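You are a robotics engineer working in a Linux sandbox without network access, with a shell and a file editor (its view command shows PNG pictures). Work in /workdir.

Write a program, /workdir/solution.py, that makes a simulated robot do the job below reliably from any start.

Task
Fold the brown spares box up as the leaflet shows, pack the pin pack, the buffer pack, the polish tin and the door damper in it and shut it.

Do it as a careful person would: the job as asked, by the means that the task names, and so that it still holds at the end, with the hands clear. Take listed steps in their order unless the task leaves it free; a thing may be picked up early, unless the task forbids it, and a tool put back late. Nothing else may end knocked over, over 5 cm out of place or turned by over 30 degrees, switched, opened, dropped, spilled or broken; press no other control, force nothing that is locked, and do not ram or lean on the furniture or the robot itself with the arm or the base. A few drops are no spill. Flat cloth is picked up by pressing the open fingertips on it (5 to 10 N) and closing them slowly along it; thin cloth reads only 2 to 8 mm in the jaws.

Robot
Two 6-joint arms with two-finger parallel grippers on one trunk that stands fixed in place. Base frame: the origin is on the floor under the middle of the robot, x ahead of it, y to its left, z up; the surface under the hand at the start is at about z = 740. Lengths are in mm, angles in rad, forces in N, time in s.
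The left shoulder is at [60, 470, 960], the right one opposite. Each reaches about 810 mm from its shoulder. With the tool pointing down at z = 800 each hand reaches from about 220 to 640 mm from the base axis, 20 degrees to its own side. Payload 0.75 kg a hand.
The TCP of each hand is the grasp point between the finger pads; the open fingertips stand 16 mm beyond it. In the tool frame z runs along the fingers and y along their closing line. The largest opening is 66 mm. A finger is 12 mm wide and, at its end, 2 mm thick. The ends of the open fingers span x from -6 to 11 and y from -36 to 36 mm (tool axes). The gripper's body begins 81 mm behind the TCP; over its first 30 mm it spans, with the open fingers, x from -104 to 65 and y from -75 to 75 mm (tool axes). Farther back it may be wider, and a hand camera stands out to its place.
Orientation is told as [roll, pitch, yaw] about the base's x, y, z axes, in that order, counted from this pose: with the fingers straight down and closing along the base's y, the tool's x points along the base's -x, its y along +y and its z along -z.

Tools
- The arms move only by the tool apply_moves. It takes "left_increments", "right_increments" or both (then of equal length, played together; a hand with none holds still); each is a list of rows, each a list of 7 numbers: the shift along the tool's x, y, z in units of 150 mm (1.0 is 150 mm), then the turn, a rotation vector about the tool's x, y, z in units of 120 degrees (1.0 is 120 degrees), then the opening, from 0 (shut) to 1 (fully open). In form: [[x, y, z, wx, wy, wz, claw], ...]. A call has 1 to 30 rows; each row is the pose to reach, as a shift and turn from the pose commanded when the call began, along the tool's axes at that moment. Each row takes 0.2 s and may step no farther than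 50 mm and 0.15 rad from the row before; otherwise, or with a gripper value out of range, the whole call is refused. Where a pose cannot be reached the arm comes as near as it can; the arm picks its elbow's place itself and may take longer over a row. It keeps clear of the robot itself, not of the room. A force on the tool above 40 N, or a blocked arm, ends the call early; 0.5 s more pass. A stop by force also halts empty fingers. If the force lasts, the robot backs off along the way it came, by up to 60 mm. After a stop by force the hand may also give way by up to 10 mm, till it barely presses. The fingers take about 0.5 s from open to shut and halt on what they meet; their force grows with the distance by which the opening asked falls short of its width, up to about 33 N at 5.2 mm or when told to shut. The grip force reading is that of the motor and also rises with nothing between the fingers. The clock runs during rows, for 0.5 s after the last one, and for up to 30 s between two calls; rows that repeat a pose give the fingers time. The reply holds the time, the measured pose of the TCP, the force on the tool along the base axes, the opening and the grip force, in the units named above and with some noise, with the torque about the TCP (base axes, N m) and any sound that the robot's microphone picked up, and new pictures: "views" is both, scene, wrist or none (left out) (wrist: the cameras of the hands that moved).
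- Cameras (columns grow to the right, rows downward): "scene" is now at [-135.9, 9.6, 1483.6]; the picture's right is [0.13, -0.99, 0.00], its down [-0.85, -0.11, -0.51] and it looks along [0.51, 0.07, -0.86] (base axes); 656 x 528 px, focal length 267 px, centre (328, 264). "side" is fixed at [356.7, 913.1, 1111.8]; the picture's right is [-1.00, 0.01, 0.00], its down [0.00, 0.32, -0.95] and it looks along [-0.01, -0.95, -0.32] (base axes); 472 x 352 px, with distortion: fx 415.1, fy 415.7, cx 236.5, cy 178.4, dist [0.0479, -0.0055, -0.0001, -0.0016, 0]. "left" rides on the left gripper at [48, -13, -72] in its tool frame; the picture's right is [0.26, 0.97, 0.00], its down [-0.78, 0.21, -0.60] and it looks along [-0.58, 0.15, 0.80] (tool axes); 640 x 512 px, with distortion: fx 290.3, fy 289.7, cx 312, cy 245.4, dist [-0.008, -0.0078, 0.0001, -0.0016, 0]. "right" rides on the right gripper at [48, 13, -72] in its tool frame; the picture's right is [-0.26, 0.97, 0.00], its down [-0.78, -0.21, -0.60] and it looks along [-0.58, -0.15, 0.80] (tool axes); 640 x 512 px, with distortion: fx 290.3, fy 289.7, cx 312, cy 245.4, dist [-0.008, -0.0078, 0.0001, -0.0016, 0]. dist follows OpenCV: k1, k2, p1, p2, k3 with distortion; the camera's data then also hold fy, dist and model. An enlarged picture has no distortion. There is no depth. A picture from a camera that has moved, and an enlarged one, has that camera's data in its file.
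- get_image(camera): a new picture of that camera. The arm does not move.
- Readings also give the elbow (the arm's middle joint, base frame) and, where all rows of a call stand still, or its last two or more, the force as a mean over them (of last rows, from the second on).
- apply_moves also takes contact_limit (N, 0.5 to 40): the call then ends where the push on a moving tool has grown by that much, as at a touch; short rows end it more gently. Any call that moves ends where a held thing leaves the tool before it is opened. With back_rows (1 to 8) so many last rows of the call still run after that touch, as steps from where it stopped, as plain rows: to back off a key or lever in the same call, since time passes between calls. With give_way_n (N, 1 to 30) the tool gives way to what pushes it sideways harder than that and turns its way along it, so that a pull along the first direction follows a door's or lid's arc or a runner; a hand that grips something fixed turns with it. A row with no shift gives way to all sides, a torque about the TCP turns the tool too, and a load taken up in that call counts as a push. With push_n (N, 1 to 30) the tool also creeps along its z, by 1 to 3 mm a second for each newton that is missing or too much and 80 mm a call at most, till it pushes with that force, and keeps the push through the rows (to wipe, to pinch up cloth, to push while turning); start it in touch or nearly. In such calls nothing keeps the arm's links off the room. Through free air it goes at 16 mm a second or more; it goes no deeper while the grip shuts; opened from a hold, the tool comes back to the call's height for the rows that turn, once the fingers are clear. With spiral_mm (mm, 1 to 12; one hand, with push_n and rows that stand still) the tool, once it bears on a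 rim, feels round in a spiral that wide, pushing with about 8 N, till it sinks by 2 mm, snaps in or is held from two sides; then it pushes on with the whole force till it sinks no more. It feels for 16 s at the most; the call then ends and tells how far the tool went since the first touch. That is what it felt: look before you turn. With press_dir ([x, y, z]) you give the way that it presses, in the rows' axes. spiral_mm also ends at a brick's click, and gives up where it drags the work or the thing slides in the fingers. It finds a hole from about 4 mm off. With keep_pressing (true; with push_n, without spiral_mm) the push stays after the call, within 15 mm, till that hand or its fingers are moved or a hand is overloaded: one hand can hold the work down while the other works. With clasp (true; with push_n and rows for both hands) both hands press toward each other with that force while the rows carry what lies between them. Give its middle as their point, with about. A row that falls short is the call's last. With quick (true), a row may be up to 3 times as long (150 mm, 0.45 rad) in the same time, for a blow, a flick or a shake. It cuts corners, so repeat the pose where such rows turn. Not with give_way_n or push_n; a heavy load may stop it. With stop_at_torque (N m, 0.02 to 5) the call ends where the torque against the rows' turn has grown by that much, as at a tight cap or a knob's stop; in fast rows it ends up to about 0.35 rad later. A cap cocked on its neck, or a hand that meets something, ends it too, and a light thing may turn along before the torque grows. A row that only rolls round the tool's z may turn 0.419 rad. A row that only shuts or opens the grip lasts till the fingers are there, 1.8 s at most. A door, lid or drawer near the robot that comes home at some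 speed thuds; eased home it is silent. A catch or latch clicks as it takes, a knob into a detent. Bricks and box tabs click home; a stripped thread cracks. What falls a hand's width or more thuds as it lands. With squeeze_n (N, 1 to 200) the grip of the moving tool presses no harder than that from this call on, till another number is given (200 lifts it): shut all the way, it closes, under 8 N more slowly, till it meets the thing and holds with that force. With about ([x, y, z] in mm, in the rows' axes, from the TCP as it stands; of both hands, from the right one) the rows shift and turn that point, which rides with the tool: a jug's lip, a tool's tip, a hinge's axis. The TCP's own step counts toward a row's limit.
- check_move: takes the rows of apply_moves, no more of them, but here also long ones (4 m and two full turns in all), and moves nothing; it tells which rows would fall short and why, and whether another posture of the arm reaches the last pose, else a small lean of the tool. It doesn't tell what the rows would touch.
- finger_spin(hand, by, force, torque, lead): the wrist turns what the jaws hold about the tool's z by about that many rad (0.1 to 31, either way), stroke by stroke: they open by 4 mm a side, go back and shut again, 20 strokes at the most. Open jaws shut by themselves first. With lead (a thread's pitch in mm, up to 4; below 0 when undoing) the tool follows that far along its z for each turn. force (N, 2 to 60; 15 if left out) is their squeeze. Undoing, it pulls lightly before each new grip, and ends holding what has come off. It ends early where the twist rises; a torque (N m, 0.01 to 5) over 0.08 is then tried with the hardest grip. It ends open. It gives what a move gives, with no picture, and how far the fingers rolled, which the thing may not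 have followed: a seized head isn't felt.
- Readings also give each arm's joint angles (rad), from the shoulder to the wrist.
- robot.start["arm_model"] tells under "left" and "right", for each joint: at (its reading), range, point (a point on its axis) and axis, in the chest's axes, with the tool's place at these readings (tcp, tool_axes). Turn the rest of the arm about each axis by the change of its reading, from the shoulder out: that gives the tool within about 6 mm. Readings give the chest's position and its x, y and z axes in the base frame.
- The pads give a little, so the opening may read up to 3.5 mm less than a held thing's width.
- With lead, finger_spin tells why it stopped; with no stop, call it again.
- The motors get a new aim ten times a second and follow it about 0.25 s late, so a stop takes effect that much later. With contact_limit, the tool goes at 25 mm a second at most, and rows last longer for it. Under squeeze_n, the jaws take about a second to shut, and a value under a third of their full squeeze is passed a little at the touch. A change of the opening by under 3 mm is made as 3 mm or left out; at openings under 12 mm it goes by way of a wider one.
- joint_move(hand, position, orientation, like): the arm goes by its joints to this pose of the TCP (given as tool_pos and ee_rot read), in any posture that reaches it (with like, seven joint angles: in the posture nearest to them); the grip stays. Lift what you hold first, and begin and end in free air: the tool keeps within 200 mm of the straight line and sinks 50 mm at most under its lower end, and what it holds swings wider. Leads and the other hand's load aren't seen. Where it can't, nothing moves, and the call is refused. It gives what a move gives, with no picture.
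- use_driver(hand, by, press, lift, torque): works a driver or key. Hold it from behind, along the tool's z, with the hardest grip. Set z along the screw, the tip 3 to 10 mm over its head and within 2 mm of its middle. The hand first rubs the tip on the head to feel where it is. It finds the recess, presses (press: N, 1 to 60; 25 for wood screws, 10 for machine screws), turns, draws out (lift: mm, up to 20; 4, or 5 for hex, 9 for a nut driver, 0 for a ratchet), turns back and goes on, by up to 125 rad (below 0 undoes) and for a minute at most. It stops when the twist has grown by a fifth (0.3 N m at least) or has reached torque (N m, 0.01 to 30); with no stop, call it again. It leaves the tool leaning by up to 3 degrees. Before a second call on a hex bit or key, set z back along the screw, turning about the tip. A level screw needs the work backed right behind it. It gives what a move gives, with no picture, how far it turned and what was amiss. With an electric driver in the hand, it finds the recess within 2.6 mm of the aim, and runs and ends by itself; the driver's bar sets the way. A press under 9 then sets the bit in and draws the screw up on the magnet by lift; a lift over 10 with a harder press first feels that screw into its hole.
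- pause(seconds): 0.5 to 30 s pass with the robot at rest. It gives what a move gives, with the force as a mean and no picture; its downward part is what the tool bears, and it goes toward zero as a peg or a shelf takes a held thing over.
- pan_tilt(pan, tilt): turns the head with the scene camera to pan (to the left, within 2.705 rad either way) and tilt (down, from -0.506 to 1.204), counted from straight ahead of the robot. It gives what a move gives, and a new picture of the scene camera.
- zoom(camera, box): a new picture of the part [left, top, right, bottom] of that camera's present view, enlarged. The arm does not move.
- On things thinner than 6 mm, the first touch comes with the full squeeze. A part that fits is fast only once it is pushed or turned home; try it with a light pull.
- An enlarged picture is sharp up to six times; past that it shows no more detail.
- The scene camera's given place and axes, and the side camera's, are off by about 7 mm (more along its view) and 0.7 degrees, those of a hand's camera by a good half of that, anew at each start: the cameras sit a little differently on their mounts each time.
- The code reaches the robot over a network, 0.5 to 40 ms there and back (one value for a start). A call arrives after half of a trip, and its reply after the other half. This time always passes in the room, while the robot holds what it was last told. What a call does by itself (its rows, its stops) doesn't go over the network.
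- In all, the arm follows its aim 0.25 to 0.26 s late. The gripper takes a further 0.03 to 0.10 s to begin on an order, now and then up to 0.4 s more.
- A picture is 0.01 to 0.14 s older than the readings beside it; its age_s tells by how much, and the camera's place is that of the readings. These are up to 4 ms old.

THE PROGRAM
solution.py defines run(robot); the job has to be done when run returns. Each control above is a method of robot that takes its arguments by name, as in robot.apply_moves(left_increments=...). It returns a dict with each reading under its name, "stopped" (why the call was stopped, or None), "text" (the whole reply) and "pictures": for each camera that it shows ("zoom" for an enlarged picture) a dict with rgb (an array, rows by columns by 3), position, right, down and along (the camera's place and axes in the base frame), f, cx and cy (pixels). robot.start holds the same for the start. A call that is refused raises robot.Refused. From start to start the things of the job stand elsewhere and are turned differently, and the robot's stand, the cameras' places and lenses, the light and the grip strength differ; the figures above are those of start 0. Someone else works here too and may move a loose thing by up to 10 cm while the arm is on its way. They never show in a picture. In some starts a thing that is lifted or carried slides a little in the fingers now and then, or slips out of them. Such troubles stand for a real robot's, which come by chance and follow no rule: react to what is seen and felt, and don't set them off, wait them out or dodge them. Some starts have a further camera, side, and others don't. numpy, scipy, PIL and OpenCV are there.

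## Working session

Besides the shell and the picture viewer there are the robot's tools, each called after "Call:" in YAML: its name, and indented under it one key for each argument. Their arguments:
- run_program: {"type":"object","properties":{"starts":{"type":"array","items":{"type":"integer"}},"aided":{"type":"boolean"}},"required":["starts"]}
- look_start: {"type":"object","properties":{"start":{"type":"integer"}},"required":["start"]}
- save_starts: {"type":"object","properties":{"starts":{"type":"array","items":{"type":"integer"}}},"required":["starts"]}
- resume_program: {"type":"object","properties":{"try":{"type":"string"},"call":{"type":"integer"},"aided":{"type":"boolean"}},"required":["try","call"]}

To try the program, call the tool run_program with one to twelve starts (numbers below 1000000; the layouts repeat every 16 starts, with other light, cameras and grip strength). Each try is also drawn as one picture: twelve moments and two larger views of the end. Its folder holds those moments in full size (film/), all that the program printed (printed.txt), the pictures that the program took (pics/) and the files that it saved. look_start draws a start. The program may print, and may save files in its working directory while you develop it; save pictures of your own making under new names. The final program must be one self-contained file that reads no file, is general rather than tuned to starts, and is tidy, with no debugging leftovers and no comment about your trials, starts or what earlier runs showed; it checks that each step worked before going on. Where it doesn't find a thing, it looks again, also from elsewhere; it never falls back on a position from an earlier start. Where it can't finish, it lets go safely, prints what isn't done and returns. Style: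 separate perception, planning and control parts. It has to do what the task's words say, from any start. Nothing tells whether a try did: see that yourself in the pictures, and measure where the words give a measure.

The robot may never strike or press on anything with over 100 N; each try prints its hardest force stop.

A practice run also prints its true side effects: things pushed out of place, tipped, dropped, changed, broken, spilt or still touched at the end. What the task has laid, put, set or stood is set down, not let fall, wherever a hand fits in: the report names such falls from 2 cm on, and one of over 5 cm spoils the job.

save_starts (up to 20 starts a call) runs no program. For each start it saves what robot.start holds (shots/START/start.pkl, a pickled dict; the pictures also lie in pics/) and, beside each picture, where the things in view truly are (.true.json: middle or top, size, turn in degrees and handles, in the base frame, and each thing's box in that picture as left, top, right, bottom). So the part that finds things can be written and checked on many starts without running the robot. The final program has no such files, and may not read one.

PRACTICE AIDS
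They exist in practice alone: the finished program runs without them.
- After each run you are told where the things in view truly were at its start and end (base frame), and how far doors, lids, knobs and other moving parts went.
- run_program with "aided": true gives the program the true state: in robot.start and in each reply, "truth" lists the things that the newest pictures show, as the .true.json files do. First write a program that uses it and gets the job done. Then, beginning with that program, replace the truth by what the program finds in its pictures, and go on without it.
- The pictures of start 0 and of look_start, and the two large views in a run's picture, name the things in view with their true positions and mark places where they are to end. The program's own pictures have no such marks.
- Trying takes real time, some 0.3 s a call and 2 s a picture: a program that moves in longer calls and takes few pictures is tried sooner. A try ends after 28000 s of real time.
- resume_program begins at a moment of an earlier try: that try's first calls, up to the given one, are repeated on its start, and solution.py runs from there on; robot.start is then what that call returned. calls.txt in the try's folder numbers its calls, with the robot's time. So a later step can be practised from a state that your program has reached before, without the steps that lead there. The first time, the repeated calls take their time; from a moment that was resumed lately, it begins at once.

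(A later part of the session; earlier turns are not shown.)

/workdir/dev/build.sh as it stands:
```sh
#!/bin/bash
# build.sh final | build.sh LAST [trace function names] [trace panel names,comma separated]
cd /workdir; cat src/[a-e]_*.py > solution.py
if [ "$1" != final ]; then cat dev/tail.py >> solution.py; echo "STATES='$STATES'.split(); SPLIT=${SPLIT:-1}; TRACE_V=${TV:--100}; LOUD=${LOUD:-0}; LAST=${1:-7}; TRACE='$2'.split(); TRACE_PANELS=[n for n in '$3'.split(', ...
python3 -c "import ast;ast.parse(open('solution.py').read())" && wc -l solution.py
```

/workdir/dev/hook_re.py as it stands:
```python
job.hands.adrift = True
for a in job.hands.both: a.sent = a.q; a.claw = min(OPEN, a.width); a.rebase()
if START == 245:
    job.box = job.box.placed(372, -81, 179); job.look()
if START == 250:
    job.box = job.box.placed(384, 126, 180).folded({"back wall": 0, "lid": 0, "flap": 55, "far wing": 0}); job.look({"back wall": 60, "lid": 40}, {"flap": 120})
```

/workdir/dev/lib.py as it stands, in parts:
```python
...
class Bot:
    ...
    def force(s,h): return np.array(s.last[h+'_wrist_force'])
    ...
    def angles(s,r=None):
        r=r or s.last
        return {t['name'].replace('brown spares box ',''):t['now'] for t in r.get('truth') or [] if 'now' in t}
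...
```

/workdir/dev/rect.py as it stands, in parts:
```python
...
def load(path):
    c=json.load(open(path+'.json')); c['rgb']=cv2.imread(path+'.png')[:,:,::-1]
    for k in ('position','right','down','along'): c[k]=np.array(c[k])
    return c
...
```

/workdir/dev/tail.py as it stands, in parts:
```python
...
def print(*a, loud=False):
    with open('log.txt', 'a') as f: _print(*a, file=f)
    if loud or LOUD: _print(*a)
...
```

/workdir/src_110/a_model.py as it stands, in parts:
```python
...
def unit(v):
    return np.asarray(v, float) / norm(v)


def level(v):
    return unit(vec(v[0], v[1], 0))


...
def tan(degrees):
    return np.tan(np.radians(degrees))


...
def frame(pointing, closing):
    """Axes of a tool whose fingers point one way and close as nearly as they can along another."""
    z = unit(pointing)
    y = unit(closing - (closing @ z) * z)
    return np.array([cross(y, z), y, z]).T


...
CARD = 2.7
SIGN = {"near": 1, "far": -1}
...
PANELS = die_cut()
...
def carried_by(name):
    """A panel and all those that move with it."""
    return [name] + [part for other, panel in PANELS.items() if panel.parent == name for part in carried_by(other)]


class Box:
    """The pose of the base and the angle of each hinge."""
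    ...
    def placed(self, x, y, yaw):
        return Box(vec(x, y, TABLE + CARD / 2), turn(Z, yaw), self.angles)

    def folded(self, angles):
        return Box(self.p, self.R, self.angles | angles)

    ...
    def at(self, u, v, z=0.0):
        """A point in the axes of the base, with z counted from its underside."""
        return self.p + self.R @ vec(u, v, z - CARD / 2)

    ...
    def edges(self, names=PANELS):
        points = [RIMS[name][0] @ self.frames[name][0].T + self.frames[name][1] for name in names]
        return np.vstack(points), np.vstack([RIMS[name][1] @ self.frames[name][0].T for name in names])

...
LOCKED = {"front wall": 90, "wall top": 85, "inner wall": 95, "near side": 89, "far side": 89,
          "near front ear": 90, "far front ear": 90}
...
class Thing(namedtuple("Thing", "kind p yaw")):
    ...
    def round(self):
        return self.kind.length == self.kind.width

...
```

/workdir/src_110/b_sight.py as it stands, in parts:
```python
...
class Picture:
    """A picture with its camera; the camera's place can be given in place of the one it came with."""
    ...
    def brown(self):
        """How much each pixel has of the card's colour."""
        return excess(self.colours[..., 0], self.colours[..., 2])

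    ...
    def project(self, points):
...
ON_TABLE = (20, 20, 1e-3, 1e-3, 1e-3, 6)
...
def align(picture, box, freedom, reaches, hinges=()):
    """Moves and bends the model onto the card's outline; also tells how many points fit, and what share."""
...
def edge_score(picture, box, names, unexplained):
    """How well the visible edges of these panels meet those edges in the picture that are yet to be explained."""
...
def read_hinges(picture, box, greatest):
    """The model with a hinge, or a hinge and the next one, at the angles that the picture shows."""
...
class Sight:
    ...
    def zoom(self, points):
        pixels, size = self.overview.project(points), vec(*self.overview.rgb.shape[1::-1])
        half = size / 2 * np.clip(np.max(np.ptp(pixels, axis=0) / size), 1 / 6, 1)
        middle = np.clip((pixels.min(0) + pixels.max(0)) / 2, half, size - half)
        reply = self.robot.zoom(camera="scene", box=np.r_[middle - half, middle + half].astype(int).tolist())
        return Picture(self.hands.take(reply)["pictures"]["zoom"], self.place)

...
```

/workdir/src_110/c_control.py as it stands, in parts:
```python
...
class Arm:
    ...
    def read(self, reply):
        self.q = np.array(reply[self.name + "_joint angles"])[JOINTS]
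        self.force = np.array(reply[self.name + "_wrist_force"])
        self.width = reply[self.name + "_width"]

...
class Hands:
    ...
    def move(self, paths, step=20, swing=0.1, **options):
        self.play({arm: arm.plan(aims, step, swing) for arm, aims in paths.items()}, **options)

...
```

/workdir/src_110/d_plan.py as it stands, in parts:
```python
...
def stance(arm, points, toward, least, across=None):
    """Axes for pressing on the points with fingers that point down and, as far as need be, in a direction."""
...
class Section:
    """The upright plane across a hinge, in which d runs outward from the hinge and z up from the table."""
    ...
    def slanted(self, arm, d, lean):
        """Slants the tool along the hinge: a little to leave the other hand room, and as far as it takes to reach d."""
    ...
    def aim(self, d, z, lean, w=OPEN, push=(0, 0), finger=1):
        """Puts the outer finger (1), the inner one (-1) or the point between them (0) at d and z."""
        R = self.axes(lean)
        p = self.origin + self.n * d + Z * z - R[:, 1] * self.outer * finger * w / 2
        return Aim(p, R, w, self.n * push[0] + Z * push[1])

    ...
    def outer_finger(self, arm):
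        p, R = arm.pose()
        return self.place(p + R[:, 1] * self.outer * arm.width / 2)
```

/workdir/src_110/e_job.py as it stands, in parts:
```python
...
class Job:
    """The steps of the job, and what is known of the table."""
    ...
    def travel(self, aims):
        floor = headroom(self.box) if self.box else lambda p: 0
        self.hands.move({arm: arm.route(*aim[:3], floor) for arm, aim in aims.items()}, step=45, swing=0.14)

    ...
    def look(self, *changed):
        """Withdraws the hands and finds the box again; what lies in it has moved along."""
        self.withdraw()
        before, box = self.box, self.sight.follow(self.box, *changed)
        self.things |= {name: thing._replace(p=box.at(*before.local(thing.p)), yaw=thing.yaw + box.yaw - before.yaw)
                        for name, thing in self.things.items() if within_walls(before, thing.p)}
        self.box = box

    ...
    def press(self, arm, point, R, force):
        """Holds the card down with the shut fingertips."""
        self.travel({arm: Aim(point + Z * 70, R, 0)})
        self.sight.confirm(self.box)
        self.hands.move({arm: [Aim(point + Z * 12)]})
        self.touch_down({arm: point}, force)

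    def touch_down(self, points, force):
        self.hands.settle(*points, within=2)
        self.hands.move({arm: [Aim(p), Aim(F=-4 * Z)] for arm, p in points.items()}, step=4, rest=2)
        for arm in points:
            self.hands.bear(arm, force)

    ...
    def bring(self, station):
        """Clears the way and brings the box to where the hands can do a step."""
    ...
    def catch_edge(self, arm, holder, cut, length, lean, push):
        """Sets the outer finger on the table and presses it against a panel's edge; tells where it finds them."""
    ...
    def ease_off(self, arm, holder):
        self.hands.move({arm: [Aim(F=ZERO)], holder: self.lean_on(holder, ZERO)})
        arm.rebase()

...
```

Call:
resume_program:
  try: "111_start245"
  call: 114
  aided: true

```text
start 245: the program ran to its end; ended at 375 s after 130 calls; force stops 0; side effects: none; picture: runs/115_start245/film.png
truly, at the start (base frame, mm): brown spares box middle [416.0, -169.0, 741.0], turned -162.0 degrees; pin pack middle [567.0, 215.0, 750.0], turned -64.0 degrees; brown spares box inside top [416.0, -171.0, 743.0], turned -162.0 degrees; buffer pack middle [430.0, 109.0, 749.0], turned -111.0 degrees; polish tin middle [561.0, 129.0, 749.0], turned -4.0 degrees; door damper middle [598.0, 33.0, 748.0], turned -105.0 degrees; brown spares box inner wall middle [366.0, -12.0, 741.0], turned to -0.0 degrees (shut 90.0, open 0.0); brown spares box wall top middle [374.0, -39.0, 741.0], turned to -0.0 degrees (shut 90.0, open 0.0); brown spares box right front ear middle [267.0, -104.0, 741.0], turned to -0.0 degrees (shut 90.0, open 0.0); brown spares box front wall middle [383.0, -67.0, 741.0], turned to -0.0 degrees (shut 90.0, open 0.0); brown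 spares box right side middle [299.0, -206.0, 741.0], turned to 0.0 degrees (shut 90.0, open 0.0); brown spares box left front ear middle [499.0, -30.0, 741.0], turned to -0.0 degrees (shut 90.0, open 0.0); brown spares box right back ear middle [332.0, -308.0, 741.0], turned to 0.0 degrees (shut 90.0, open 0.0); brown spares box back wall middle [448.0, -271.0, 741.0], turned to -0.0 degrees (shut 90.0, open 0.0); brown spares box left side middle [532.0, -132.0, 741.0], turned to 0.0 degrees (shut 90.0, open 0.0)
truly, at the end (base frame, mm): brown spares box middle [361.0, -79.0, 742.0], turned 179.0 degrees; pin pack middle [567.0, 215.0, 750.0], turned -64.0 degrees; brown spares box inside top [361.0, -80.0, 743.0], turned 179.0 degrees; buffer pack middle [433.0, 213.0, 749.0], turned -34.0 degrees; polish tin middle [561.0, 129.0, 749.0], turned -4.0 degrees; door damper middle [598.0, 33.0, 748.0], turned -105.0 degrees; brown spares box lid flap middle [355.0, -385.0, 742.0], turned to 0.0 degrees (shut 90.0, open 0.0); brown spares box lid middle [357.0, -288.0, 741.0], turned to -0.0 degrees (shut 90.0, open 0.0); brown spares box right lid wing middle [245.0, -289.0, 742.0], turned to 0.0 degrees (shut 90.0, open 0.0); brown spares box left lid wing middle [468.0, -294.0, 742.0], turned to 0.1 degrees (shut 90.0, open 0.0); brown spares box back wall middle [359.0, -186.0, 742.0], turned to -0.0 degrees (shut 90.0, open 0.0); brown spares box right back ear middle [237.0, -183.0, 742.0], turned to 0.0 degrees (shut 90.0, open 0.0); brown spares box left back ear middle [481.0, -188.0, 742.0], turned to 0.1 degrees (shut 90.0, open 0.0)
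truly, parts that move: brown spares box inner wall turns from 90 (shut) to 0 (open) degrees: -0 at the start, -0 to -0 on the way, 0 at the end; brown spares box wall top turns from 90 (shut) to 0 (open) degrees: -0 at the start, -0.1 to -0 on the way, -0.1 at the end; brown spares box right front ear turns from 90 (shut) to 0 (open) degrees: -0 at the start, -0 to -0 on the way, 0 at the end; brown spares box front wall turns from 90 (shut) to 0 (open) degrees: -0 at the start, -0 to 0.1 on the way, 0.1 at the end; brown spares box right side turns from 90 (shut) to 0 (open) degrees: 0 at the start, 0 to 0 on the way, 0 at the end; brown spares box left front ear turns from 90 (shut) to 0 (open) degrees: -0 at the start, -0 to 0.1 on the way, 0.1 at the end; brown spares box right back ear turns from 90 (shut) to 0 (open) degrees: 0 at the start, 0 to 0 on the way, 0 at the end; brown spares box back wall turns from 90 (shut) to 0 (open) degrees: -0 at the start, -0 to -0 on the way, -0 at the end
lean 6 push 16 slant 8 found [-0.   1.1] F 21 -> finger [22.7  3.8] F [ 2.3 -1.6] angle 0.0
   rests at None box [358.4 -67.5]
lean 9 push 16 slant 12 found [-1.3  2.3] F 15 -> finger [23.1  3.6] F [ 1.2 -1.9] angle 0.0
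   rests at None box [359.8 -70.2]
lean 12 push 16 slant 15 found [0.7 1. ] F 23 -> finger [22.4  5.3] F [-2.5 -1.8] angle 0.0
   rests at None box [359.5 -71.7]
lean 15 push 16 slant 18 found [0.5 2.4] F 23 -> finger [25.9  5.5] F [ 6.8 -2.8] angle -0.0
   rests at None box [363.1 -72.5]
lean 18 push 16 slant 24 found [0.5 3. ] F 17 -> finger [24.2  5.7] F [ 3.8 -2.3] angle -0.0
   rests at None box [363.1 -76.1]
END call 191 t 375  |
```

```bash
cd /workdir && STATES="245_117.5" HOOK="$(echo "globals()['LADDER']=[(6,19),(6,22),(6,25),(2,22),(6,22)]"; cat dev/hook_ladder.py; sed 's/placed(372, -81, 179)/placed(354, -66, 181)/' dev/hook_re.py)" dev/build.sh 7
```

```text
2272 solution.py
```

Call:
resume_program:
  try: "111_start245"
  call: 114
  aided: true

```text
start 245: the program ran to its end; ended at 286 s after 68 calls; force stops 0; side effects: none; picture: runs/116_start245/film.png
truly, at the start (base frame, mm): brown spares box middle [416.0, -169.0, 741.0], turned -162.0 degrees; pin pack middle [567.0, 215.0, 750.0], turned -64.0 degrees; brown spares box inside top [416.0, -171.0, 743.0], turned -162.0 degrees; buffer pack middle [430.0, 109.0, 749.0], turned -111.0 degrees; polish tin middle [561.0, 129.0, 749.0], turned -4.0 degrees; door damper middle [598.0, 33.0, 748.0], turned -105.0 degrees; brown spares box inner wall middle [366.0, -12.0, 741.0], turned to -0.0 degrees (shut 90.0, open 0.0); brown spares box wall top middle [374.0, -39.0, 741.0], turned to -0.0 degrees (shut 90.0, open 0.0); brown spares box right front ear middle [267.0, -104.0, 741.0], turned to -0.0 degrees (shut 90.0, open 0.0); brown spares box front wall middle [383.0, -67.0, 741.0], turned to -0.0 degrees (shut 90.0, open 0.0); brown spares box right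 side middle [299.0, -206.0, 741.0], turned to 0.0 degrees (shut 90.0, open 0.0); brown spares box left front ear middle [499.0, -30.0, 741.0], turned to -0.0 degrees (shut 90.0, open 0.0); brown spares box right back ear middle [332.0, -308.0, 741.0], turned to 0.0 degrees (shut 90.0, open 0.0); brown spares box back wall middle [448.0, -271.0, 741.0], turned to -0.0 degrees (shut 90.0, open 0.0); brown spares box left side middle [532.0, -132.0, 741.0], turned to 0.0 degrees (shut 90.0, open 0.0)
truly, at the end (base frame, mm): brown spares box middle [325.0, -76.0, 742.0], turned 179.0 degrees; pin pack middle [567.0, 215.0, 750.0], turned -64.0 degrees; brown spares box inside top [325.0, -78.0, 743.0], turned 179.0 degrees; buffer pack middle [433.0, 213.0, 749.0], turned -34.0 degrees; polish tin middle [561.0, 129.0, 749.0], turned -4.0 degrees; door damper middle [598.0, 33.0, 748.0], turned -105.0 degrees; brown spares box lid flap middle [320.0, -383.0, 742.0], turned to 0.0 degrees (shut 90.0, open 0.0); brown spares box lid middle [322.0, -285.0, 741.0], turned to 0.0 degrees (shut 90.0, open 0.0); brown spares box left lid wing middle [433.0, -290.0, 742.0], turned to 0.1 degrees (shut 90.0, open 0.0); brown spares box right lid wing middle [210.0, -287.0, 742.0], turned to 0.0 degrees (shut 90.0, open 0.0); brown spares box back wall middle [323.0, -183.0, 742.0], turned to -0.0 degrees (shut 90.0, open 0.0); brown spares box left back ear middle [445.0, -185.0, 742.0], turned to 0.1 degrees (shut 90.0, open 0.0); brown spares box right back ear middle [201.0, -181.0, 742.0], turned to 0.1 degrees (shut 90.0, open 0.0)
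truly, parts that move: brown spares box inner wall turns from 90 (shut) to 0 (open) degrees: -0 at the start, -0 to -0 on the way, 0 at the end; brown spares box wall top turns from 90 (shut) to 0 (open) degrees: -0 at the start, -0.1 to -0 on the way, -0.1 at the end; brown spares box right front ear turns from 90 (shut) to 0 (open) degrees: -0 at the start, -0 to -0 on the way, 0 at the end; brown spares box front wall turns from 90 (shut) to 0 (open) degrees: -0 at the start, -0 to 0.1 on the way, 0.1 at the end; brown spares box right side turns from 90 (shut) to 0 (open) degrees: 0 at the start, 0 to 0.1 on the way, 0.1 at the end; brown spares box left front ear turns from 90 (shut) to 0 (open) degrees: -0 at the start, -0 to 0.1 on the way, 0.1 at the end; brown spares box right back ear turns from 90 (shut) to 0 (open) degrees: 0 at the start, 0 to 0.1 on the way, 0.1 at the end; brown spares box back wall turns from 90 (shut) to 0 (open) degrees: -0 at the start, -0 to -0 on the way, -0 at the end
lean 6 push 19 slant 8 found [-4.   0.9] F 18 -> finger [15.5  3.2] F [ 0.5 -2.2] angle -0.0
   rests at None box [348.6 -67.8]
lean 6 push 22 slant 8 found [-9.   1.3] F 18 -> finger [8.6 4.4] F [ 2.9 -1.7] angle 0.0
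   rests at None box [326.1 -73.1]
FAILED 1 a hand fell short of its aim
```

```bash
cd /workdir && cat > dev/hook_ladder.py <<'EOF'
globals()['LAST'] = 1
def _once(self):
    hands, arm, holder = self.hands, self.right, self.left
    for side, lean, slant, push, down, share, spot in LADDER:
        box, s = self.bring(side + " side"), SIGN[side]
        point = box.at(spot * s, -18, CARD / 2)
        toward = -Y if side == "near" else level(point - self.left.shoulder)
        self.press(self.left, point, stance(self.left, [point, point + Z * 70], toward, 38), down)
        cut, length = Section(box.at(96.5 * s, 0), box.U * s, X), 51
        cut.slanted(arm, length - 25, lean); cut.slant = unit(cut.slant) * tan(slant)
        self.travel({arm: cut.aim(length + 5, 110, lean)})
        hands.move({arm: [cut.aim(length + 5, 12, lean)]})
        lo = Job.lean_on; Job.lean_on = lambda j, h, p: lo(j, h, p * share / 0.6)
        found = self.catch_edge(arm, holder, cut, length, lean, push); F = arm.force @ cut.n
        Job.lean_on = lo; out = []
        for z, up in ((0, -1), (0.7, 1), (1.5, 2), (2.3, 2), (3.1, 2), (4, 2), (5, 2), (6.5, 2)):
            hands.move({arm: [cut.aim(*(found + (0, z)), lean, push=(-push, up))]}, step=3)
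            JOB.sight.zoom([cut.origin - cut.n * 30]); t = SPY.truth['brown spares box']
            f = cut.outer_finger(arm); ang = SPY.fresh.get(side + ' side', {}).get('now')
            out.append('%.1f:%s%s(%d,%d)' % (f[1], ang, 'T%s' % t['tilt'] if t['tilt'] else '', arm.force @ cut.n, arm.force[2]))
            if f[0] < found[0] - 6: break
        print(side, 'lean', lean, 'slant', slant, 'push', push, 'down', down, 'share', share, 'found', found, 'F %.0f' % F, '|', *out, loud=True)
        self.ease_off(arm, holder)
        self.look()
Job.fold_sides = _once
EOF
STATES="245_117.5" HOOK="$(echo "globals()['LADDER']=[('far',6,8,16,18,.6,-38),('far',2,0,16,18,.6,-38),('far',6,8,21,25,.7,-38),('near',6,8,12,18,.6,-38),('near',6,8,16,18,.6,-38)]"; cat dev/hook_ladder.py; sed 's/placed(372, -81, 179)/placed(354, -66, 181)/' dev/hook_re.py)" dev/build.sh 7
```

```text
2279 solution.py
```

Call:
resume_program:
  try: "111_start245"
  call: 114
  aided: true

```text
start 245: the program ran to its end; ended at 354 s after 131 calls; force stops 1, the hardest at 40 N; side effects: none; picture: runs/117_start245/film.png
truly, at the start (base frame, mm): brown spares box middle [416.0, -169.0, 741.0], turned -162.0 degrees; pin pack middle [567.0, 215.0, 750.0], turned -64.0 degrees; brown spares box inside top [416.0, -171.0, 743.0], turned -162.0 degrees; buffer pack middle [430.0, 109.0, 749.0], turned -111.0 degrees; polish tin middle [561.0, 129.0, 749.0], turned -4.0 degrees; door damper middle [598.0, 33.0, 748.0], turned -105.0 degrees; brown spares box inner wall middle [366.0, -12.0, 741.0], turned to -0.0 degrees (shut 90.0, open 0.0); brown spares box wall top middle [374.0, -39.0, 741.0], turned to -0.0 degrees (shut 90.0, open 0.0); brown spares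 box right front ear middle [267.0, -104.0, 741.0], turned to -0.0 degrees (shut 90.0, open 0.0); brown spares box front wall middle [383.0, -67.0, 741.0], turned to -0.0 degrees (shut 90.0, open 0.0); brown spares box right side middle [299.0, -206.0, 741.0], turned to 0.0 degrees (shut 90.0, open 0.0); brown spares box left front ear middle [499.0, -30.0, 741.0], turned to -0.0 degrees (shut 90.0, open 0.0); brown spares box right back ear middle [332.0, -308.0, 741.0], turned to 0.0 degrees (shut 90.0, open 0.0); brown spares box back wall middle [448.0, -271.0, 741.0], turned to -0.0 degrees (shut 90.0, open 0.0); brown spares box left side middle [532.0, -132.0, 741.0], turned to 0.0 degrees (shut 90.0, open 0.0)
truly, at the end (base frame, mm): brown spares box middle [343.0, -67.0, 742.0], turned 177.0 degrees; pin pack middle [567.0, 215.0, 750.0], turned -64.0 degrees; brown spares box inside top [343.0, -69.0, 743.0], turned 177.0 degrees; buffer pack middle [433.0, 213.0, 749.0], turned -34.0 degrees; polish tin middle [561.0, 129.0, 749.0], turned -4.0 degrees; door damper middle [598.0, 33.0, 748.0], turned -105.0 degrees; brown spares box lid flap middle [330.0, -374.0, 742.0], turned to 0.0 degrees (shut 90.0, open 0.0); brown spares box lid middle [334.0, -276.0, 741.0], turned to -0.0 degrees (shut 90.0, open 0.0); brown spares box right lid wing middle [222.0, -274.0, 742.0], turned to 0.0 degrees (shut 90.0, open 0.0); brown spares box left lid wing middle [446.0, -284.0, 742.0], turned to 0.1 degrees (shut 90.0, open 0.0); brown spares box back wall middle [339.0, -174.0, 742.0], turned to 0.0 degrees (shut 90.0, open 0.0); brown spares box left back ear middle [461.0, -179.0, 742.0], turned to 0.3 degrees (shut 90.0, open 0.0); brown spares box right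 back ear middle [217.0, -168.0, 742.0], turned to 0.0 degrees (shut 90.0, open 0.0)
truly, parts that move: brown spares box inner wall turns from 90 (shut) to 0 (open) degrees: -0 at the start, -0 to 0.1 on the way, 0.1 at the end; brown spares box wall top turns from 90 (shut) to 0 (open) degrees: -0 at the start, -0.1 to -0 on the way, -0.1 at the end; brown spares box right front ear turns from 90 (shut) to 0 (open) degrees: -0 at the start, -0 to -0 on the way, 0 at the end; brown spares box front wall turns from 90 (shut) to 0 (open) degrees: -0 at the start, -0 to 0.3 on the way, 0.1 at the end; brown spares box right side turns from 90 (shut) to 0 (open) degrees: 0 at the start, 0 to 0.1 on the way, 0.1 at the end; brown spares box left front ear turns from 90 (shut) to 0 (open) degrees: -0 at the start, -0 to 0.3 on the way, 0.3 at the end; brown spares box right back ear turns from 90 (shut) to 0 (open) degrees: 0 at the start, 0 to 0 on the way, 0 at the end; brown spares box back wall turns from 90 (shut) to 0 (open) degrees: -0 at the start, -0 to -0 on the way, 0 at the end
far lean 6 slant 8 push 16 down 18 share 0.6 found [0.1 1.4] F 15 | 0.6:0.1(19,-1) 2.9:0.5(16,-2) 3.5:0.0(2,-2)
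far lean 2 slant 0 push 16 down 18 share 0.6 found [-1.5  0.4] F 18 | 0.5:0.0(22,-1) 1.6:0.4(20,-2) 2.1:1.2(19,-3) 3.3:2.3(18,-2) 3.0:2.6(18,-3) 4.0:3.4(18,-2) 4.9:4.5(20,-2) 6.1:5.1(18,-2)
FAILED 1 stopped in row 5 (left hand): the force on the tool passed its limit at 40 N (the readings are from after the stop); the commanded pose is now the measured one
```

```bash
cd /workdir
python3 - <<'EOF'
s=open('dev/hook_ladder.py').read()
s=s.replace("for side, lean, slant, push, down, share, spot in LADDER:\n","for side, lean, slant, twist, push in LADDER:\n        down, share, spot = 18, .6, -38\n")
s=s.replace("cut.slant = unit(cut.slant) * tan(slant)\n","al = unit(cut.slant); cut.slant = al * tan(slant)\n        cut.axes = lambda lean: frame(cut.slant - Z - cut.n * tan(lean), (cut.n - al * tan(twist)) * cut.outer)\n")
s=s.replace("'push', push, 'down', down, 'share', share,","'twist', twist, 'push', push,")
s=s.replace("        self.look()\n","        hands.move({arm: [cut.aim(length + 9, 20, lean), cut.aim(length - 10, 30, lean)]}); self.touch_down({arm: cut.aim(length - 10, 2, lean).p}, 6)\n        self.look()\n")
open('dev/hook_ladder.py','w').write(s)
EOF
STATES="245_117.5" HOOK="$(echo "globals()['LADDER']=[('far',6,8,-8,16),('far',6,8,8,16),('far',6,8,0,16),('far',6,8,15,16),('far',6,15,10,16),('far',2,4,8,16),('far',6,8,8,12),('near',6,8,0,16),('near',6,8,8,16)]"; cat dev/hook_ladder.py; sed 's/placed(372, -81, 179)/placed(354, -66, 181)/' dev/hook_re.py)" dev/build.sh 7
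```

```text
2282 solution.py
```

Call:
resume_program:
  try: "111_start245"
  call: 114
  aided: true

```text
start 245: the program ran to its end; ended at 873 s after 579 calls; force stops 0; side effects: none; picture: runs/118_start245/film.png
truly, at the start (base frame, mm): brown spares box middle [416.0, -169.0, 741.0], turned -162.0 degrees; pin pack middle [567.0, 215.0, 750.0], turned -64.0 degrees; brown spares box inside top [416.0, -171.0, 743.0], turned -162.0 degrees; buffer pack middle [430.0, 109.0, 749.0], turned -111.0 degrees; polish tin middle [561.0, 129.0, 749.0], turned -4.0 degrees; door damper middle [598.0, 33.0, 748.0], turned -105.0 degrees; brown spares box inner wall middle [366.0, -12.0, 741.0], turned to -0.0 degrees (shut 90.0, open 0.0); brown spares box wall top middle [374.0, -39.0, 741.0], turned to -0.0 degrees (shut 90.0, open 0.0); brown spares box right front ear middle [267.0, -104.0, 741.0], turned to -0.0 degrees (shut 90.0, open 0.0); brown spares box front wall middle [383.0, -67.0, 741.0], turned to -0.0 degrees (shut 90.0, open 0.0); brown spares box right side middle [299.0, -206.0, 741.0], turned to 0.0 degrees (shut 90.0, open 0.0); brown spares box left front ear middle [499.0, -30.0, 741.0], turned to -0.0 degrees (shut 90.0, open 0.0); brown spares box right back ear middle [332.0, -308.0, 741.0], turned to 0.0 degrees (shut 90.0, open 0.0); brown spares box back wall middle [448.0, -271.0, 741.0], turned to -0.0 degrees (shut 90.0, open 0.0); brown spares box left side middle [532.0, -132.0, 741.0], turned to 0.0 degrees (shut 90.0, open 0.0)
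truly, at the end (base frame, mm): brown spares box middle [514.0, -85.0, 742.0], turned 180.0 degrees; pin pack middle [567.0, 215.0, 750.0], turned -64.0 degrees; brown spares box inside top [514.0, -87.0, 743.0], turned 180.0 degrees; buffer pack middle [433.0, 213.0, 749.0], turned -34.0 degrees; polish tin middle [488.0, 287.0, 749.0], turned 3.0 degrees; door damper middle [610.0, 309.0, 748.0], turned -17.0 degrees; brown spares box right lid wing middle [401.0, -297.0, 742.0], turned to 0.1 degrees (shut 90.0, open 0.0); brown spares box lid flap middle [512.0, -392.0, 742.0], turned to 0.0 degrees (shut 90.0, open 0.0); brown spares box lid middle [513.0, -294.0, 741.0], turned to 0.0 degrees (shut 90.0, open 0.0); brown spares box right back ear middle [391.0, -191.0, 742.0], turned to 0.1 degrees (shut 90.0, open 0.0); brown spares box back wall middle [513.0, -192.0, 741.0], turned to -0.0 degrees (shut 90.0, open 0.0); brown spares box left lid wing middle [624.0, -298.0, 742.0], turned to 0.1 degrees (shut 90.0, open 0.0)
truly, parts that move: brown spares box inner wall turns from 90 (shut) to 0 (open) degrees: -0 at the start, -0 to 0.1 on the way, 0 at the end; brown spares box wall top turns from 90 (shut) to 0 (open) degrees: -0 at the start, -0.1 to -0 on the way, -0.1 at the end; brown spares box right front ear turns from 90 (shut) to 0 (open) degrees: -0 at the start, -0 to 0.1 on the way, 0 at the end; brown spares box front wall turns from 90 (shut) to 0 (open) degrees: -0 at the start, -0 to 0.3 on the way, 0.1 at the end; brown spares box right side turns from 90 (shut) to 0 (open) degrees: 0 at the start, 0 to 8.7 on the way, 0.7 at the end; brown spares box left front ear turns from 90 (shut) to 0 (open) degrees: -0 at the start, -0 to 0.1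 on the way, 0 at the end; brown spares box right back ear turns from 90 (shut) to 0 (open) degrees: 0 at the start, 0 to 0.1 on the way, 0.1 at the end; brown spares box back wall turns from 90 (shut) to 0 (open) degrees: -0 at the start, -0 to -0 on the way, -0 at the end
far lean 6 slant 8 twist -8 push 16 found [1.6 0.4] F 21 | 1.2:0.0(20,-1) 3.2:-0.0(8,2) 3.7:-0.0(2,0)
far lean 6 slant 8 twist 8 push 16 found [-1.6  0.6] F 20 | 0.8:0.0(19,-1) 0.7:0.0(20,-2) 1.8:0.4(19,-3) 2.9:1.5(17,-2) 2.7:2.2(21,-3) 3.2:2.8(20,-2) 3.7:3.2(18,-2) 4.8:3.9(18,-2)
far lean 6 slant 8 twist 0 push 16 found [-0.7  0.5] F 17 | 1.0:0.7(18,0) 0.9:0.7(17,-3) 1.5:0.9(16,-2) 1.5:1.2(15,-2) 2.5:2.1(16,-2) 2.5:2.4(13,-2) 3.7:2.9(16,-2) 6.0:1.1(3,-1)
far lean 6 slant 8 twist 15 push 16 found [-1.5  0.8] F 14 | 0.7:1.0(21,0) 1.4:1.8(22,-2) 2.5:2.3(20,-3) 2.5:2.5(17,-4) 3.5:3.1(17,-3) 3.5:3.5(16,-3) 4.0:5.0(17,-3) 5.6:6.1(20,-2)
far lean 6 slant 15 twist 10 push 16 found [-1.6  1.2] F 18 | 1.8:0.7(19,0) 1.6:0.8(17,-3) 1.6:1.3(17,-3) 2.7:1.8(18,-3) 2.6:2.2(18,-2) 5.6:4.7(19,-3) 5.6:5.0(19,-3) 5.6:5.5(17,-3)
far lean 2 slant 4 twist 8 push 16 found [-1.2  0.4] F 16 | 0.7:0.1(21,0) 0.6:0.4(21,-2) 1.7:2.1(18,-2) 2.8:2.6(17,-3) 4.7:5.0(21,-2) 5.9:5.2(19,-1) 5.9:5.4(17,-2) 5.9:5.6(18,-3)
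far lean 6 slant 8 twist 8 push 12 found [0.3 1.1] F 15 | 0.9:0.0(20,-2) 2.0:1.4(19,-2) 3.5:2.6(19,-2) 2.9:3.1(19,-3) 4.8:4.3(18,-3) 4.8:4.7(17,-3) 4.8:4.9(16,-2) 6.4:6.5(14,-2)
near lean 6 slant 8 twist 0 push 16 found [-1.1  0.7] F 19 | 1.0:0.6(19,2) 1.0:0.8(15,-4) 2.0:1.4(17,-3) 2.0:1.8(17,-3) 1.9:2.2(18,-3) 2.9:3.0(15,-4) 4.8:4.6(16,-3) 7.5:8.7(14,-3)
near lean 6 slant 8 twist 8 push 16 found [-2.9  0.8] F 20 | 1.2:1.1(21,5) 0.6:1.6(20,-2) 2.6:2.8(20,-3) 2.8:3.5(16,-1) 3.8:4.2(16,-3) 3.8:4.6(17,-3) 3.8:5.0(16,-4) 6.7:7.6(15,-4)
END call 640 t 873  |
```

```bash
cd /workdir; grep -v "^far\|^near" runs/118_start245/log.txt | cut -c1-160 | tail -12; sed -n 136,170p src/b_sight.py; grep -n "^def frame" -A8 src/a_model.py; grep -n "^def least_tilt" -A12 src/d_plan.py; grep -n "^def station_goal" -A26 src/d_plan.py
```

```text
STEP 1 fold the sides up call 69 t 193
   #106 drag (304,-69,178)->(350,-65)
   #169 drag (300,-69,177)->(350,-65)
   #233 drag (298,-67,178)->(350,-65)
   #291 drag (301,-67,177)->(350,-65)
   #348 drag (302,-64,177)->(350,-65)
   #417 drag (302,-67,176)->(350,-65)
   #480 drag (308,-68,176)->(404,-65)
   #546 carry l polish tin (559,134)->(486,292) tilt 6 roll 0
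   #570 carry l door damper (611,46)->(598,320) tilt 40 roll 14
END call 640 t 873  | 
        seen &= np.isinf(box.first_hit(picture.p, points + steps * k))
    found = seen & (peak > 0.05) & (before > 0) & (after > 0)
    return index[found], normals[found], (np.sum(pixels * normals, 1) + offset)[found], seen.sum()


def align(picture, box, freedom, reaches, hinges=()):
    """Moves and bends the model onto the card's outline; also tells how many points fit, and what share."""
    sigma = vec(*freedom, *[10] * len(hinges))
    for reach in reaches:
        index, normals, goals, seen = find_outline(picture, box, reach)

        def across(change):
            return np.sum(picture.project(box.nudged(change, hinges).edges()[0][index]) * normals, 1)

        now = across(np.zeros(len(sigma)))
        J = np.array([across(probe * 0.01) - now for probe in np.eye(len(sigma))]).T * 100
        change = np.zeros(len(sigma))
        for power in (1, 2, 2, 2):
            weights = (1 + ((goals - now - J @ change) * 4 / reach) ** 2) ** -power
            change = np.linalg.solve(J.T @ (J * weights[:, None]) + np.diag(reach ** 2 / sigma ** 2),
                                     J.T @ (weights * (goals - now)))
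        fitting = np.sum(np.abs(goals - now - J @ change) < 2)
        box = box.nudged(change, hinges)
    return box, fitting, fitting / max(seen, 1)


def edge_score(picture, box, names, unexplained):
    """How well the visible edges of these panels meet those edges in the picture that are yet to be explained."""
    points, directions = box.edges(names)
    pixels, normals = picture.normals(points, directions)
    slopes = np.abs(np.sum(picture.sample(picture.slope, pixels[:, None])[:, 0] * normals, 1))
    scores = (np.minimum(slopes, 0.09) - 0.025) * picture.sample(unexplained, pixels[:, None])[:, 0]
    return np.nansum(scores[box.first_hit(picture.p, points) > 0.997])


90:def frame(pointing, closing):
91-    """Axes of a tool whose fingers point one way and close as nearly as they can along another."""
92-    z = unit(pointing)
93-    y = unit(closing - (closing @ z) * z)
94-    return np.array([cross(y, z), y, z]).T
95-
96-
97-# ---------------------------------------------------------------- the box and its contents
98-
39:def least_tilt(arm, points, axes, least=0):
40-    """The least tilt at which the tool, turned as axes(tilt) tells, reaches all the points."""
41-    for tilt in range(least, 50):
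42-        if all(arm.reaches(p, axes(tilt)) for p in points):
43-            return tilt
44-    raise Trouble(f"the {arm.name} hand does not reach the card")
45-
46-
47-def stance(arm, points, toward, least, across=None):
48-    """Axes for pressing on the points with fingers that point down and, as far as need be, in a direction."""
49-    outward = max((p - arm.shoulder for p in points), key=norm)
50-    for share, tilt in product((0, 0.2, 0.4, 0.7, 1), range(least, 46)):
51-        heading = level(toward * (1 - share) + level(outward) * share)
93:def station_goal(box, room, station):
94-    """Where to bring the box for a step, or None if it lies well."""
95-    model = box.placed(0, station.y, 180)
96-    points = [*model.edges()[0][::3], *(model.at(-station.room, station.v + v) for v in range(-100, 101, 20))]
97-    most = min(station.most, *(room.depth(y) - x - 6 for x, y, _ in points))
98-    least = min(most - 6, max(station.least, room.edge + station.support))
99-    if least - 4 < box.p[0] < most + 4 and abs(box.p[1] - station.y) < 16 and abs(wrap(box.yaw - 180)) < 3.5:
100-        return None
101-    return box.placed(min(max(station.best, least + 4), most - 3), station.y, 180)
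102-
103-
104-def between(box, goal, share):
105-    return box.placed(*(box.p + (goal.p - box.p) * share)[:2], box.yaw + wrap(goal.yaw - box.yaw) * share)
106-
107-
108-def footprint(*boxes):
109-    return PLAN.cover([box.corners(name) for box in boxes for name in PANELS])
110-
111-
112-def needed_area(box, goal):
113-    """The cells that the box sweeps on its way to the goal, and those that the fingers need round it there."""
114-    swept = footprint(*[between(box, goal, share) for share in np.linspace(0, 1, 12)])
115-    return (PLAN.distance(swept & ~footprint(box)) < 12) | (PLAN.distance(footprint(goal)) < 28)
116-
117-
118-def drag_spots(arm, room, box, goal):
119-    """Where this hand can press on the flat parts of the blank to drag it, the best first."""
```

```bash
cd /workdir && cat > dev/rd250.py <<'EOF'
import json,pickle,glob,numpy as np
from PIL import Image
exec(''.join(open(f).read() for f in sorted(glob.glob('src/[a-e]_*.py'))))
np.set_printoptions(precision=1,suppress=True,linewidth=220)
d=pickle.load(open('state/250_1196.5.pkl','rb'))
def pic(n):
    j=json.load(open(f'runs/111_start250/pics/{n}_zoom.json')); j['rgb']=np.array(Image.open(f'runs/111_start250/pics/{n}_zoom.png').convert('RGB')); return Picture(j,d['place'])
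box=Box(*d['box']).folded(LOCKED).placed(384,126,180).folded({'back wall':1,'lid':3,'flap':54})
for n in ('775','819','837','858'):
    P=pic(n)
    seen=align(P,box,ON_TABLE,(24,16,10,6,4,3))[0]
    seen=read_hinges(P,seen,{"back wall":60,"lid":40})
    name='far wing'
    moving,un=carried_by(name),np.ones(P.brown.shape,np.float32)
    for x,y in P.project(seen.edges([m for m in PANELS if m not in moving])[0]): cv2.circle(un,(int(x),int(y)),4,0,-1)
    print(n,seen.p[:2],round(seen.yaw,1),'BW',seen.angles['back wall'],'lid',seen.angles['lid'],'read',read_hinges(P,seen,{name:135}).angles[name])
    print('  ',*['%d:%.1f'%(a,edge_score(P,seen.folded({name:a}),moving,un)) for a in list(range(0,30,2))+list(range(30,100,4))])
    for a in (0,8,20,45,60,70):
        s,f,sh=align(P,seen.folded({name:a}),ON_TABLE,(8,5,4,3),[name]); print('     from',a,'->%.1f'%s.angles[name],f,'%.2f'%sh,end=';')
    print()
EOF
python3 dev/rd250.py
```

```text
775 [385.4 124.8] 179.8 BW 3.0 lid 1.5 read 0.0
   0:2.8 2:1.2 4:0.0 6:-0.0 8:-0.1 10:-0.2 12:-0.3 14:-0.3 16:-0.4 18:-0.5 20:-0.8 22:-0.9 24:-1.0 26:-1.0 28:-1.1 30:-1.2 34:-1.2 38:-1.3 42:-1.3 46:-1.3 50:-1.3 54:-1.2 58:-1.1 62:-1.1 66:-0.9 70:-0.6 74:-0.5 78:1.1 82:2.7 86:1.1 90:0.3 94:0.1 98:-0.4
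     from 0 ->1.4 342 0.97;     from 8 ->1.4 342 0.97;     from 20 ->17.1 305 0.86;     from 45 ->44.7 311 0.78;     from 60 ->60.8 309 0.84;     from 70 ->81.5 338 0.95;
819 [385.9 124.7] -179.9 BW 3.0 lid 0.0 read 81.0
   0:2.4 2:2.1 4:0.8 6:0.1 8:0.1 10:0.0 12:-0.0 14:-0.2 16:-0.3 18:-0.4 20:-0.6 22:-0.8 24:-0.9 26:-0.9 28:-1.0 30:-1.0 34:-1.1 38:-1.1 42:-1.1 46:-1.1 50:-1.1 54:-1.1 58:-1.0 62:-0.9 66:-0.7 70:-0.4 74:-0.2 78:2.0 82:2.7 86:0.4 90:-0.1 94:-0.1 98:-0.5
     from 0 ->2.6 322 0.91;     from 8 ->2.7 322 0.91;     from 20 ->17.0 287 0.81;     from 45 ->45.0 287 0.74;     from 60 ->60.8 290 0.79;     from 70 ->80.4 317 0.90;
837 [385.9 124.4] -179.9 BW 3.0 lid 0.0 read 81.0
   0:2.6 2:2.1 4:0.7 6:0.1 8:0.1 10:-0.0 12:-0.1 14:-0.2 16:-0.3 18:-0.4 20:-0.7 22:-0.8 24:-0.9 26:-0.9 28:-1.0 30:-1.0 34:-1.1 38:-1.1 42:-1.1 46:-1.1 50:-1.1 54:-1.1 58:-1.0 62:-0.9 66:-0.6 70:-0.4 74:-0.3 78:1.9 82:2.7 86:0.4 90:-0.2 94:-0.1 98:-0.4
     from 0 ->2.5 324 0.92;     from 8 ->2.5 325 0.92;     from 20 ->17.3 290 0.82;     from 45 ->45.0 292 0.75;     from 60 ->60.8 295 0.80;     from 70 ->80.6 319 0.90;
858 [386.  124.1] -179.8 BW 3.0 lid 0.0 read 81.0
   0:2.8 2:2.1 4:0.6 6:0.1 8:0.0 10:-0.0 12:-0.1 14:-0.2 16:-0.3 18:-0.4 20:-0.7 22:-0.8 24:-0.9 26:-1.0 28:-1.0 30:-1.1 34:-1.2 38:-1.3 42:-1.3 46:-1.2 50:-1.2 54:-1.1 58:-1.1 62:-1.0 66:-0.7 70:-0.4 74:-0.4 78:1.8 82:2.7 86:0.4 90:-0.3 94:-0.1 98:-0.2
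     from 0 ->1.9 334 0.94;     from 8 ->1.9 335 0.95;     from 20 ->17.4 303 0.86;     from 45 ->45.0 304 0.78;     from 60 ->60.8 305 0.83;     from 70 ->81.0 329 0.93;
```

```bash
cd /workdir && for f in runs/10[38]_start*/log.txt runs/112_start250/log.txt; do echo -n "$(basename $(dirname $f)): "; awk '/^STEP 3/{s=3} /^STEP 4/{s=4; printf "| "} /^STEP 5/{s=0; printf "| "} /^STEP 6/{s=6} /^STEP 7/{s=0} s&&/ see /{ if (s==3) {if (match($0,/FW [0-9]+/)) printf "%s ", substr($0,RSTART,RLENGTH); else printf "(-) "} if (s==4) {if (match($0,/BW [0-9]+/)) printf "%s ", substr($0,RSTART,RLENGTH); else printf "BW0 "} if (s==6) {for (k=1;k<=3;k++){ r=(k==1?" fl [0-9]+":k==2?"fwg [0-9]+":"nwg [0-9]+"); if (match($0,r)) last=substr($0,RSTART,RLENGTH)} printf "%s ", last}} END{print ""}' $f; done; grep -h "fs [0-9]*" runs/10[38]_start*/log.txt | grep -v " ns " | grep -o "fs [0-9]*" | sort | uniq -c | tr '\n' ' '
```

```text
103_start212: FW 35 (-) | BW 31 |  fl 56 fwg 98 nwg 102 
103_start213: FW 33 (-) | BW 32 |  fl 57 fwg 99 nwg 104 
103_start214: (-) FW 39 (-) | BW 27 |  fl 58 fwg 103 nwg 106 
103_start215: FW 38 (-) | BW 31 |  fl 58 fwg 97 nwg 102 
103_start216: FW 35 (-) | BW 33 |  fl 54 fwg 99 nwg 108 
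103_start217: FW 37 (-) | BW 31 |  fl 56 fwg 94 nwg 107 
103_start218: FW 36 (-) | BW 31 |  fl 60 fwg 97 nwg 107 
103_start219: FW 38 (-) | BW 30 |  fl 54 fwg 100 nwg 102 
103_start220: FW 36 (-) | BW 30 |  fl 58 fwg 93 nwg 110 
103_start221: FW 34 (-) | BW 31 |  fl 55 fwg 99 nwg 104 
103_start222: FW 38 FW 89 FW 54 FW 89 FW 89 
103_start223: FW 35 FW 89 (-) | BW 31 |  fl 58 fwg 98 nwg 108 
108_start224: FW 37 (-) | BW 31 |  fl 57 fwg 99 nwg 106 
108_start225: FW 40 (-) | BW 31 |  fl 58 fwg 98 nwg 109 
108_start226: FW 39 (-) | BW 31 |  fl 53 fwg 99 nwg 102 
108_start227: FW 34 (-) | BW 31 |  fl 54 fwg 101 nwg 105 
108_start228: FW 35 (-) | BW 30 |  fl 58 fwg 98 nwg 104 
108_start229: FW 35 (-) | BW 32 |  fl 59 fwg 99 nwg 108 
108_start230: FW 38 (-) | BW 30 |  fl 58 fwg 101 nwg 103 
108_start232: FW 38 FW 89 FW 89 FW 89 FW 89 
108_start233: FW 33 (-) | BW 30 |  fl 58 fwg 101 nwg 98 
108_start236: FW 31 (-) | BW 31 |  fl 57 fwg 96 nwg 107 
108_start237: FW 35 (-) | BW 31 |  fl 56 fwg 100 nwg 103 
108_start238: FW 39 (-) | BW 31 |  fl 58 fwg 102 nwg 102 
112_start250: (-) FW 37 (-) | BW 31 |  fl 58 fwg 97 nwg 109 
      1 fs 24       1 fs 28       1 fs 71       2 fs 87       2 fs 88       1 fs 89       1 fs 90       3 fs 91       2 fs 92       6 fs 93       5 fs 94       1 fs 95       1 fs 96 
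```

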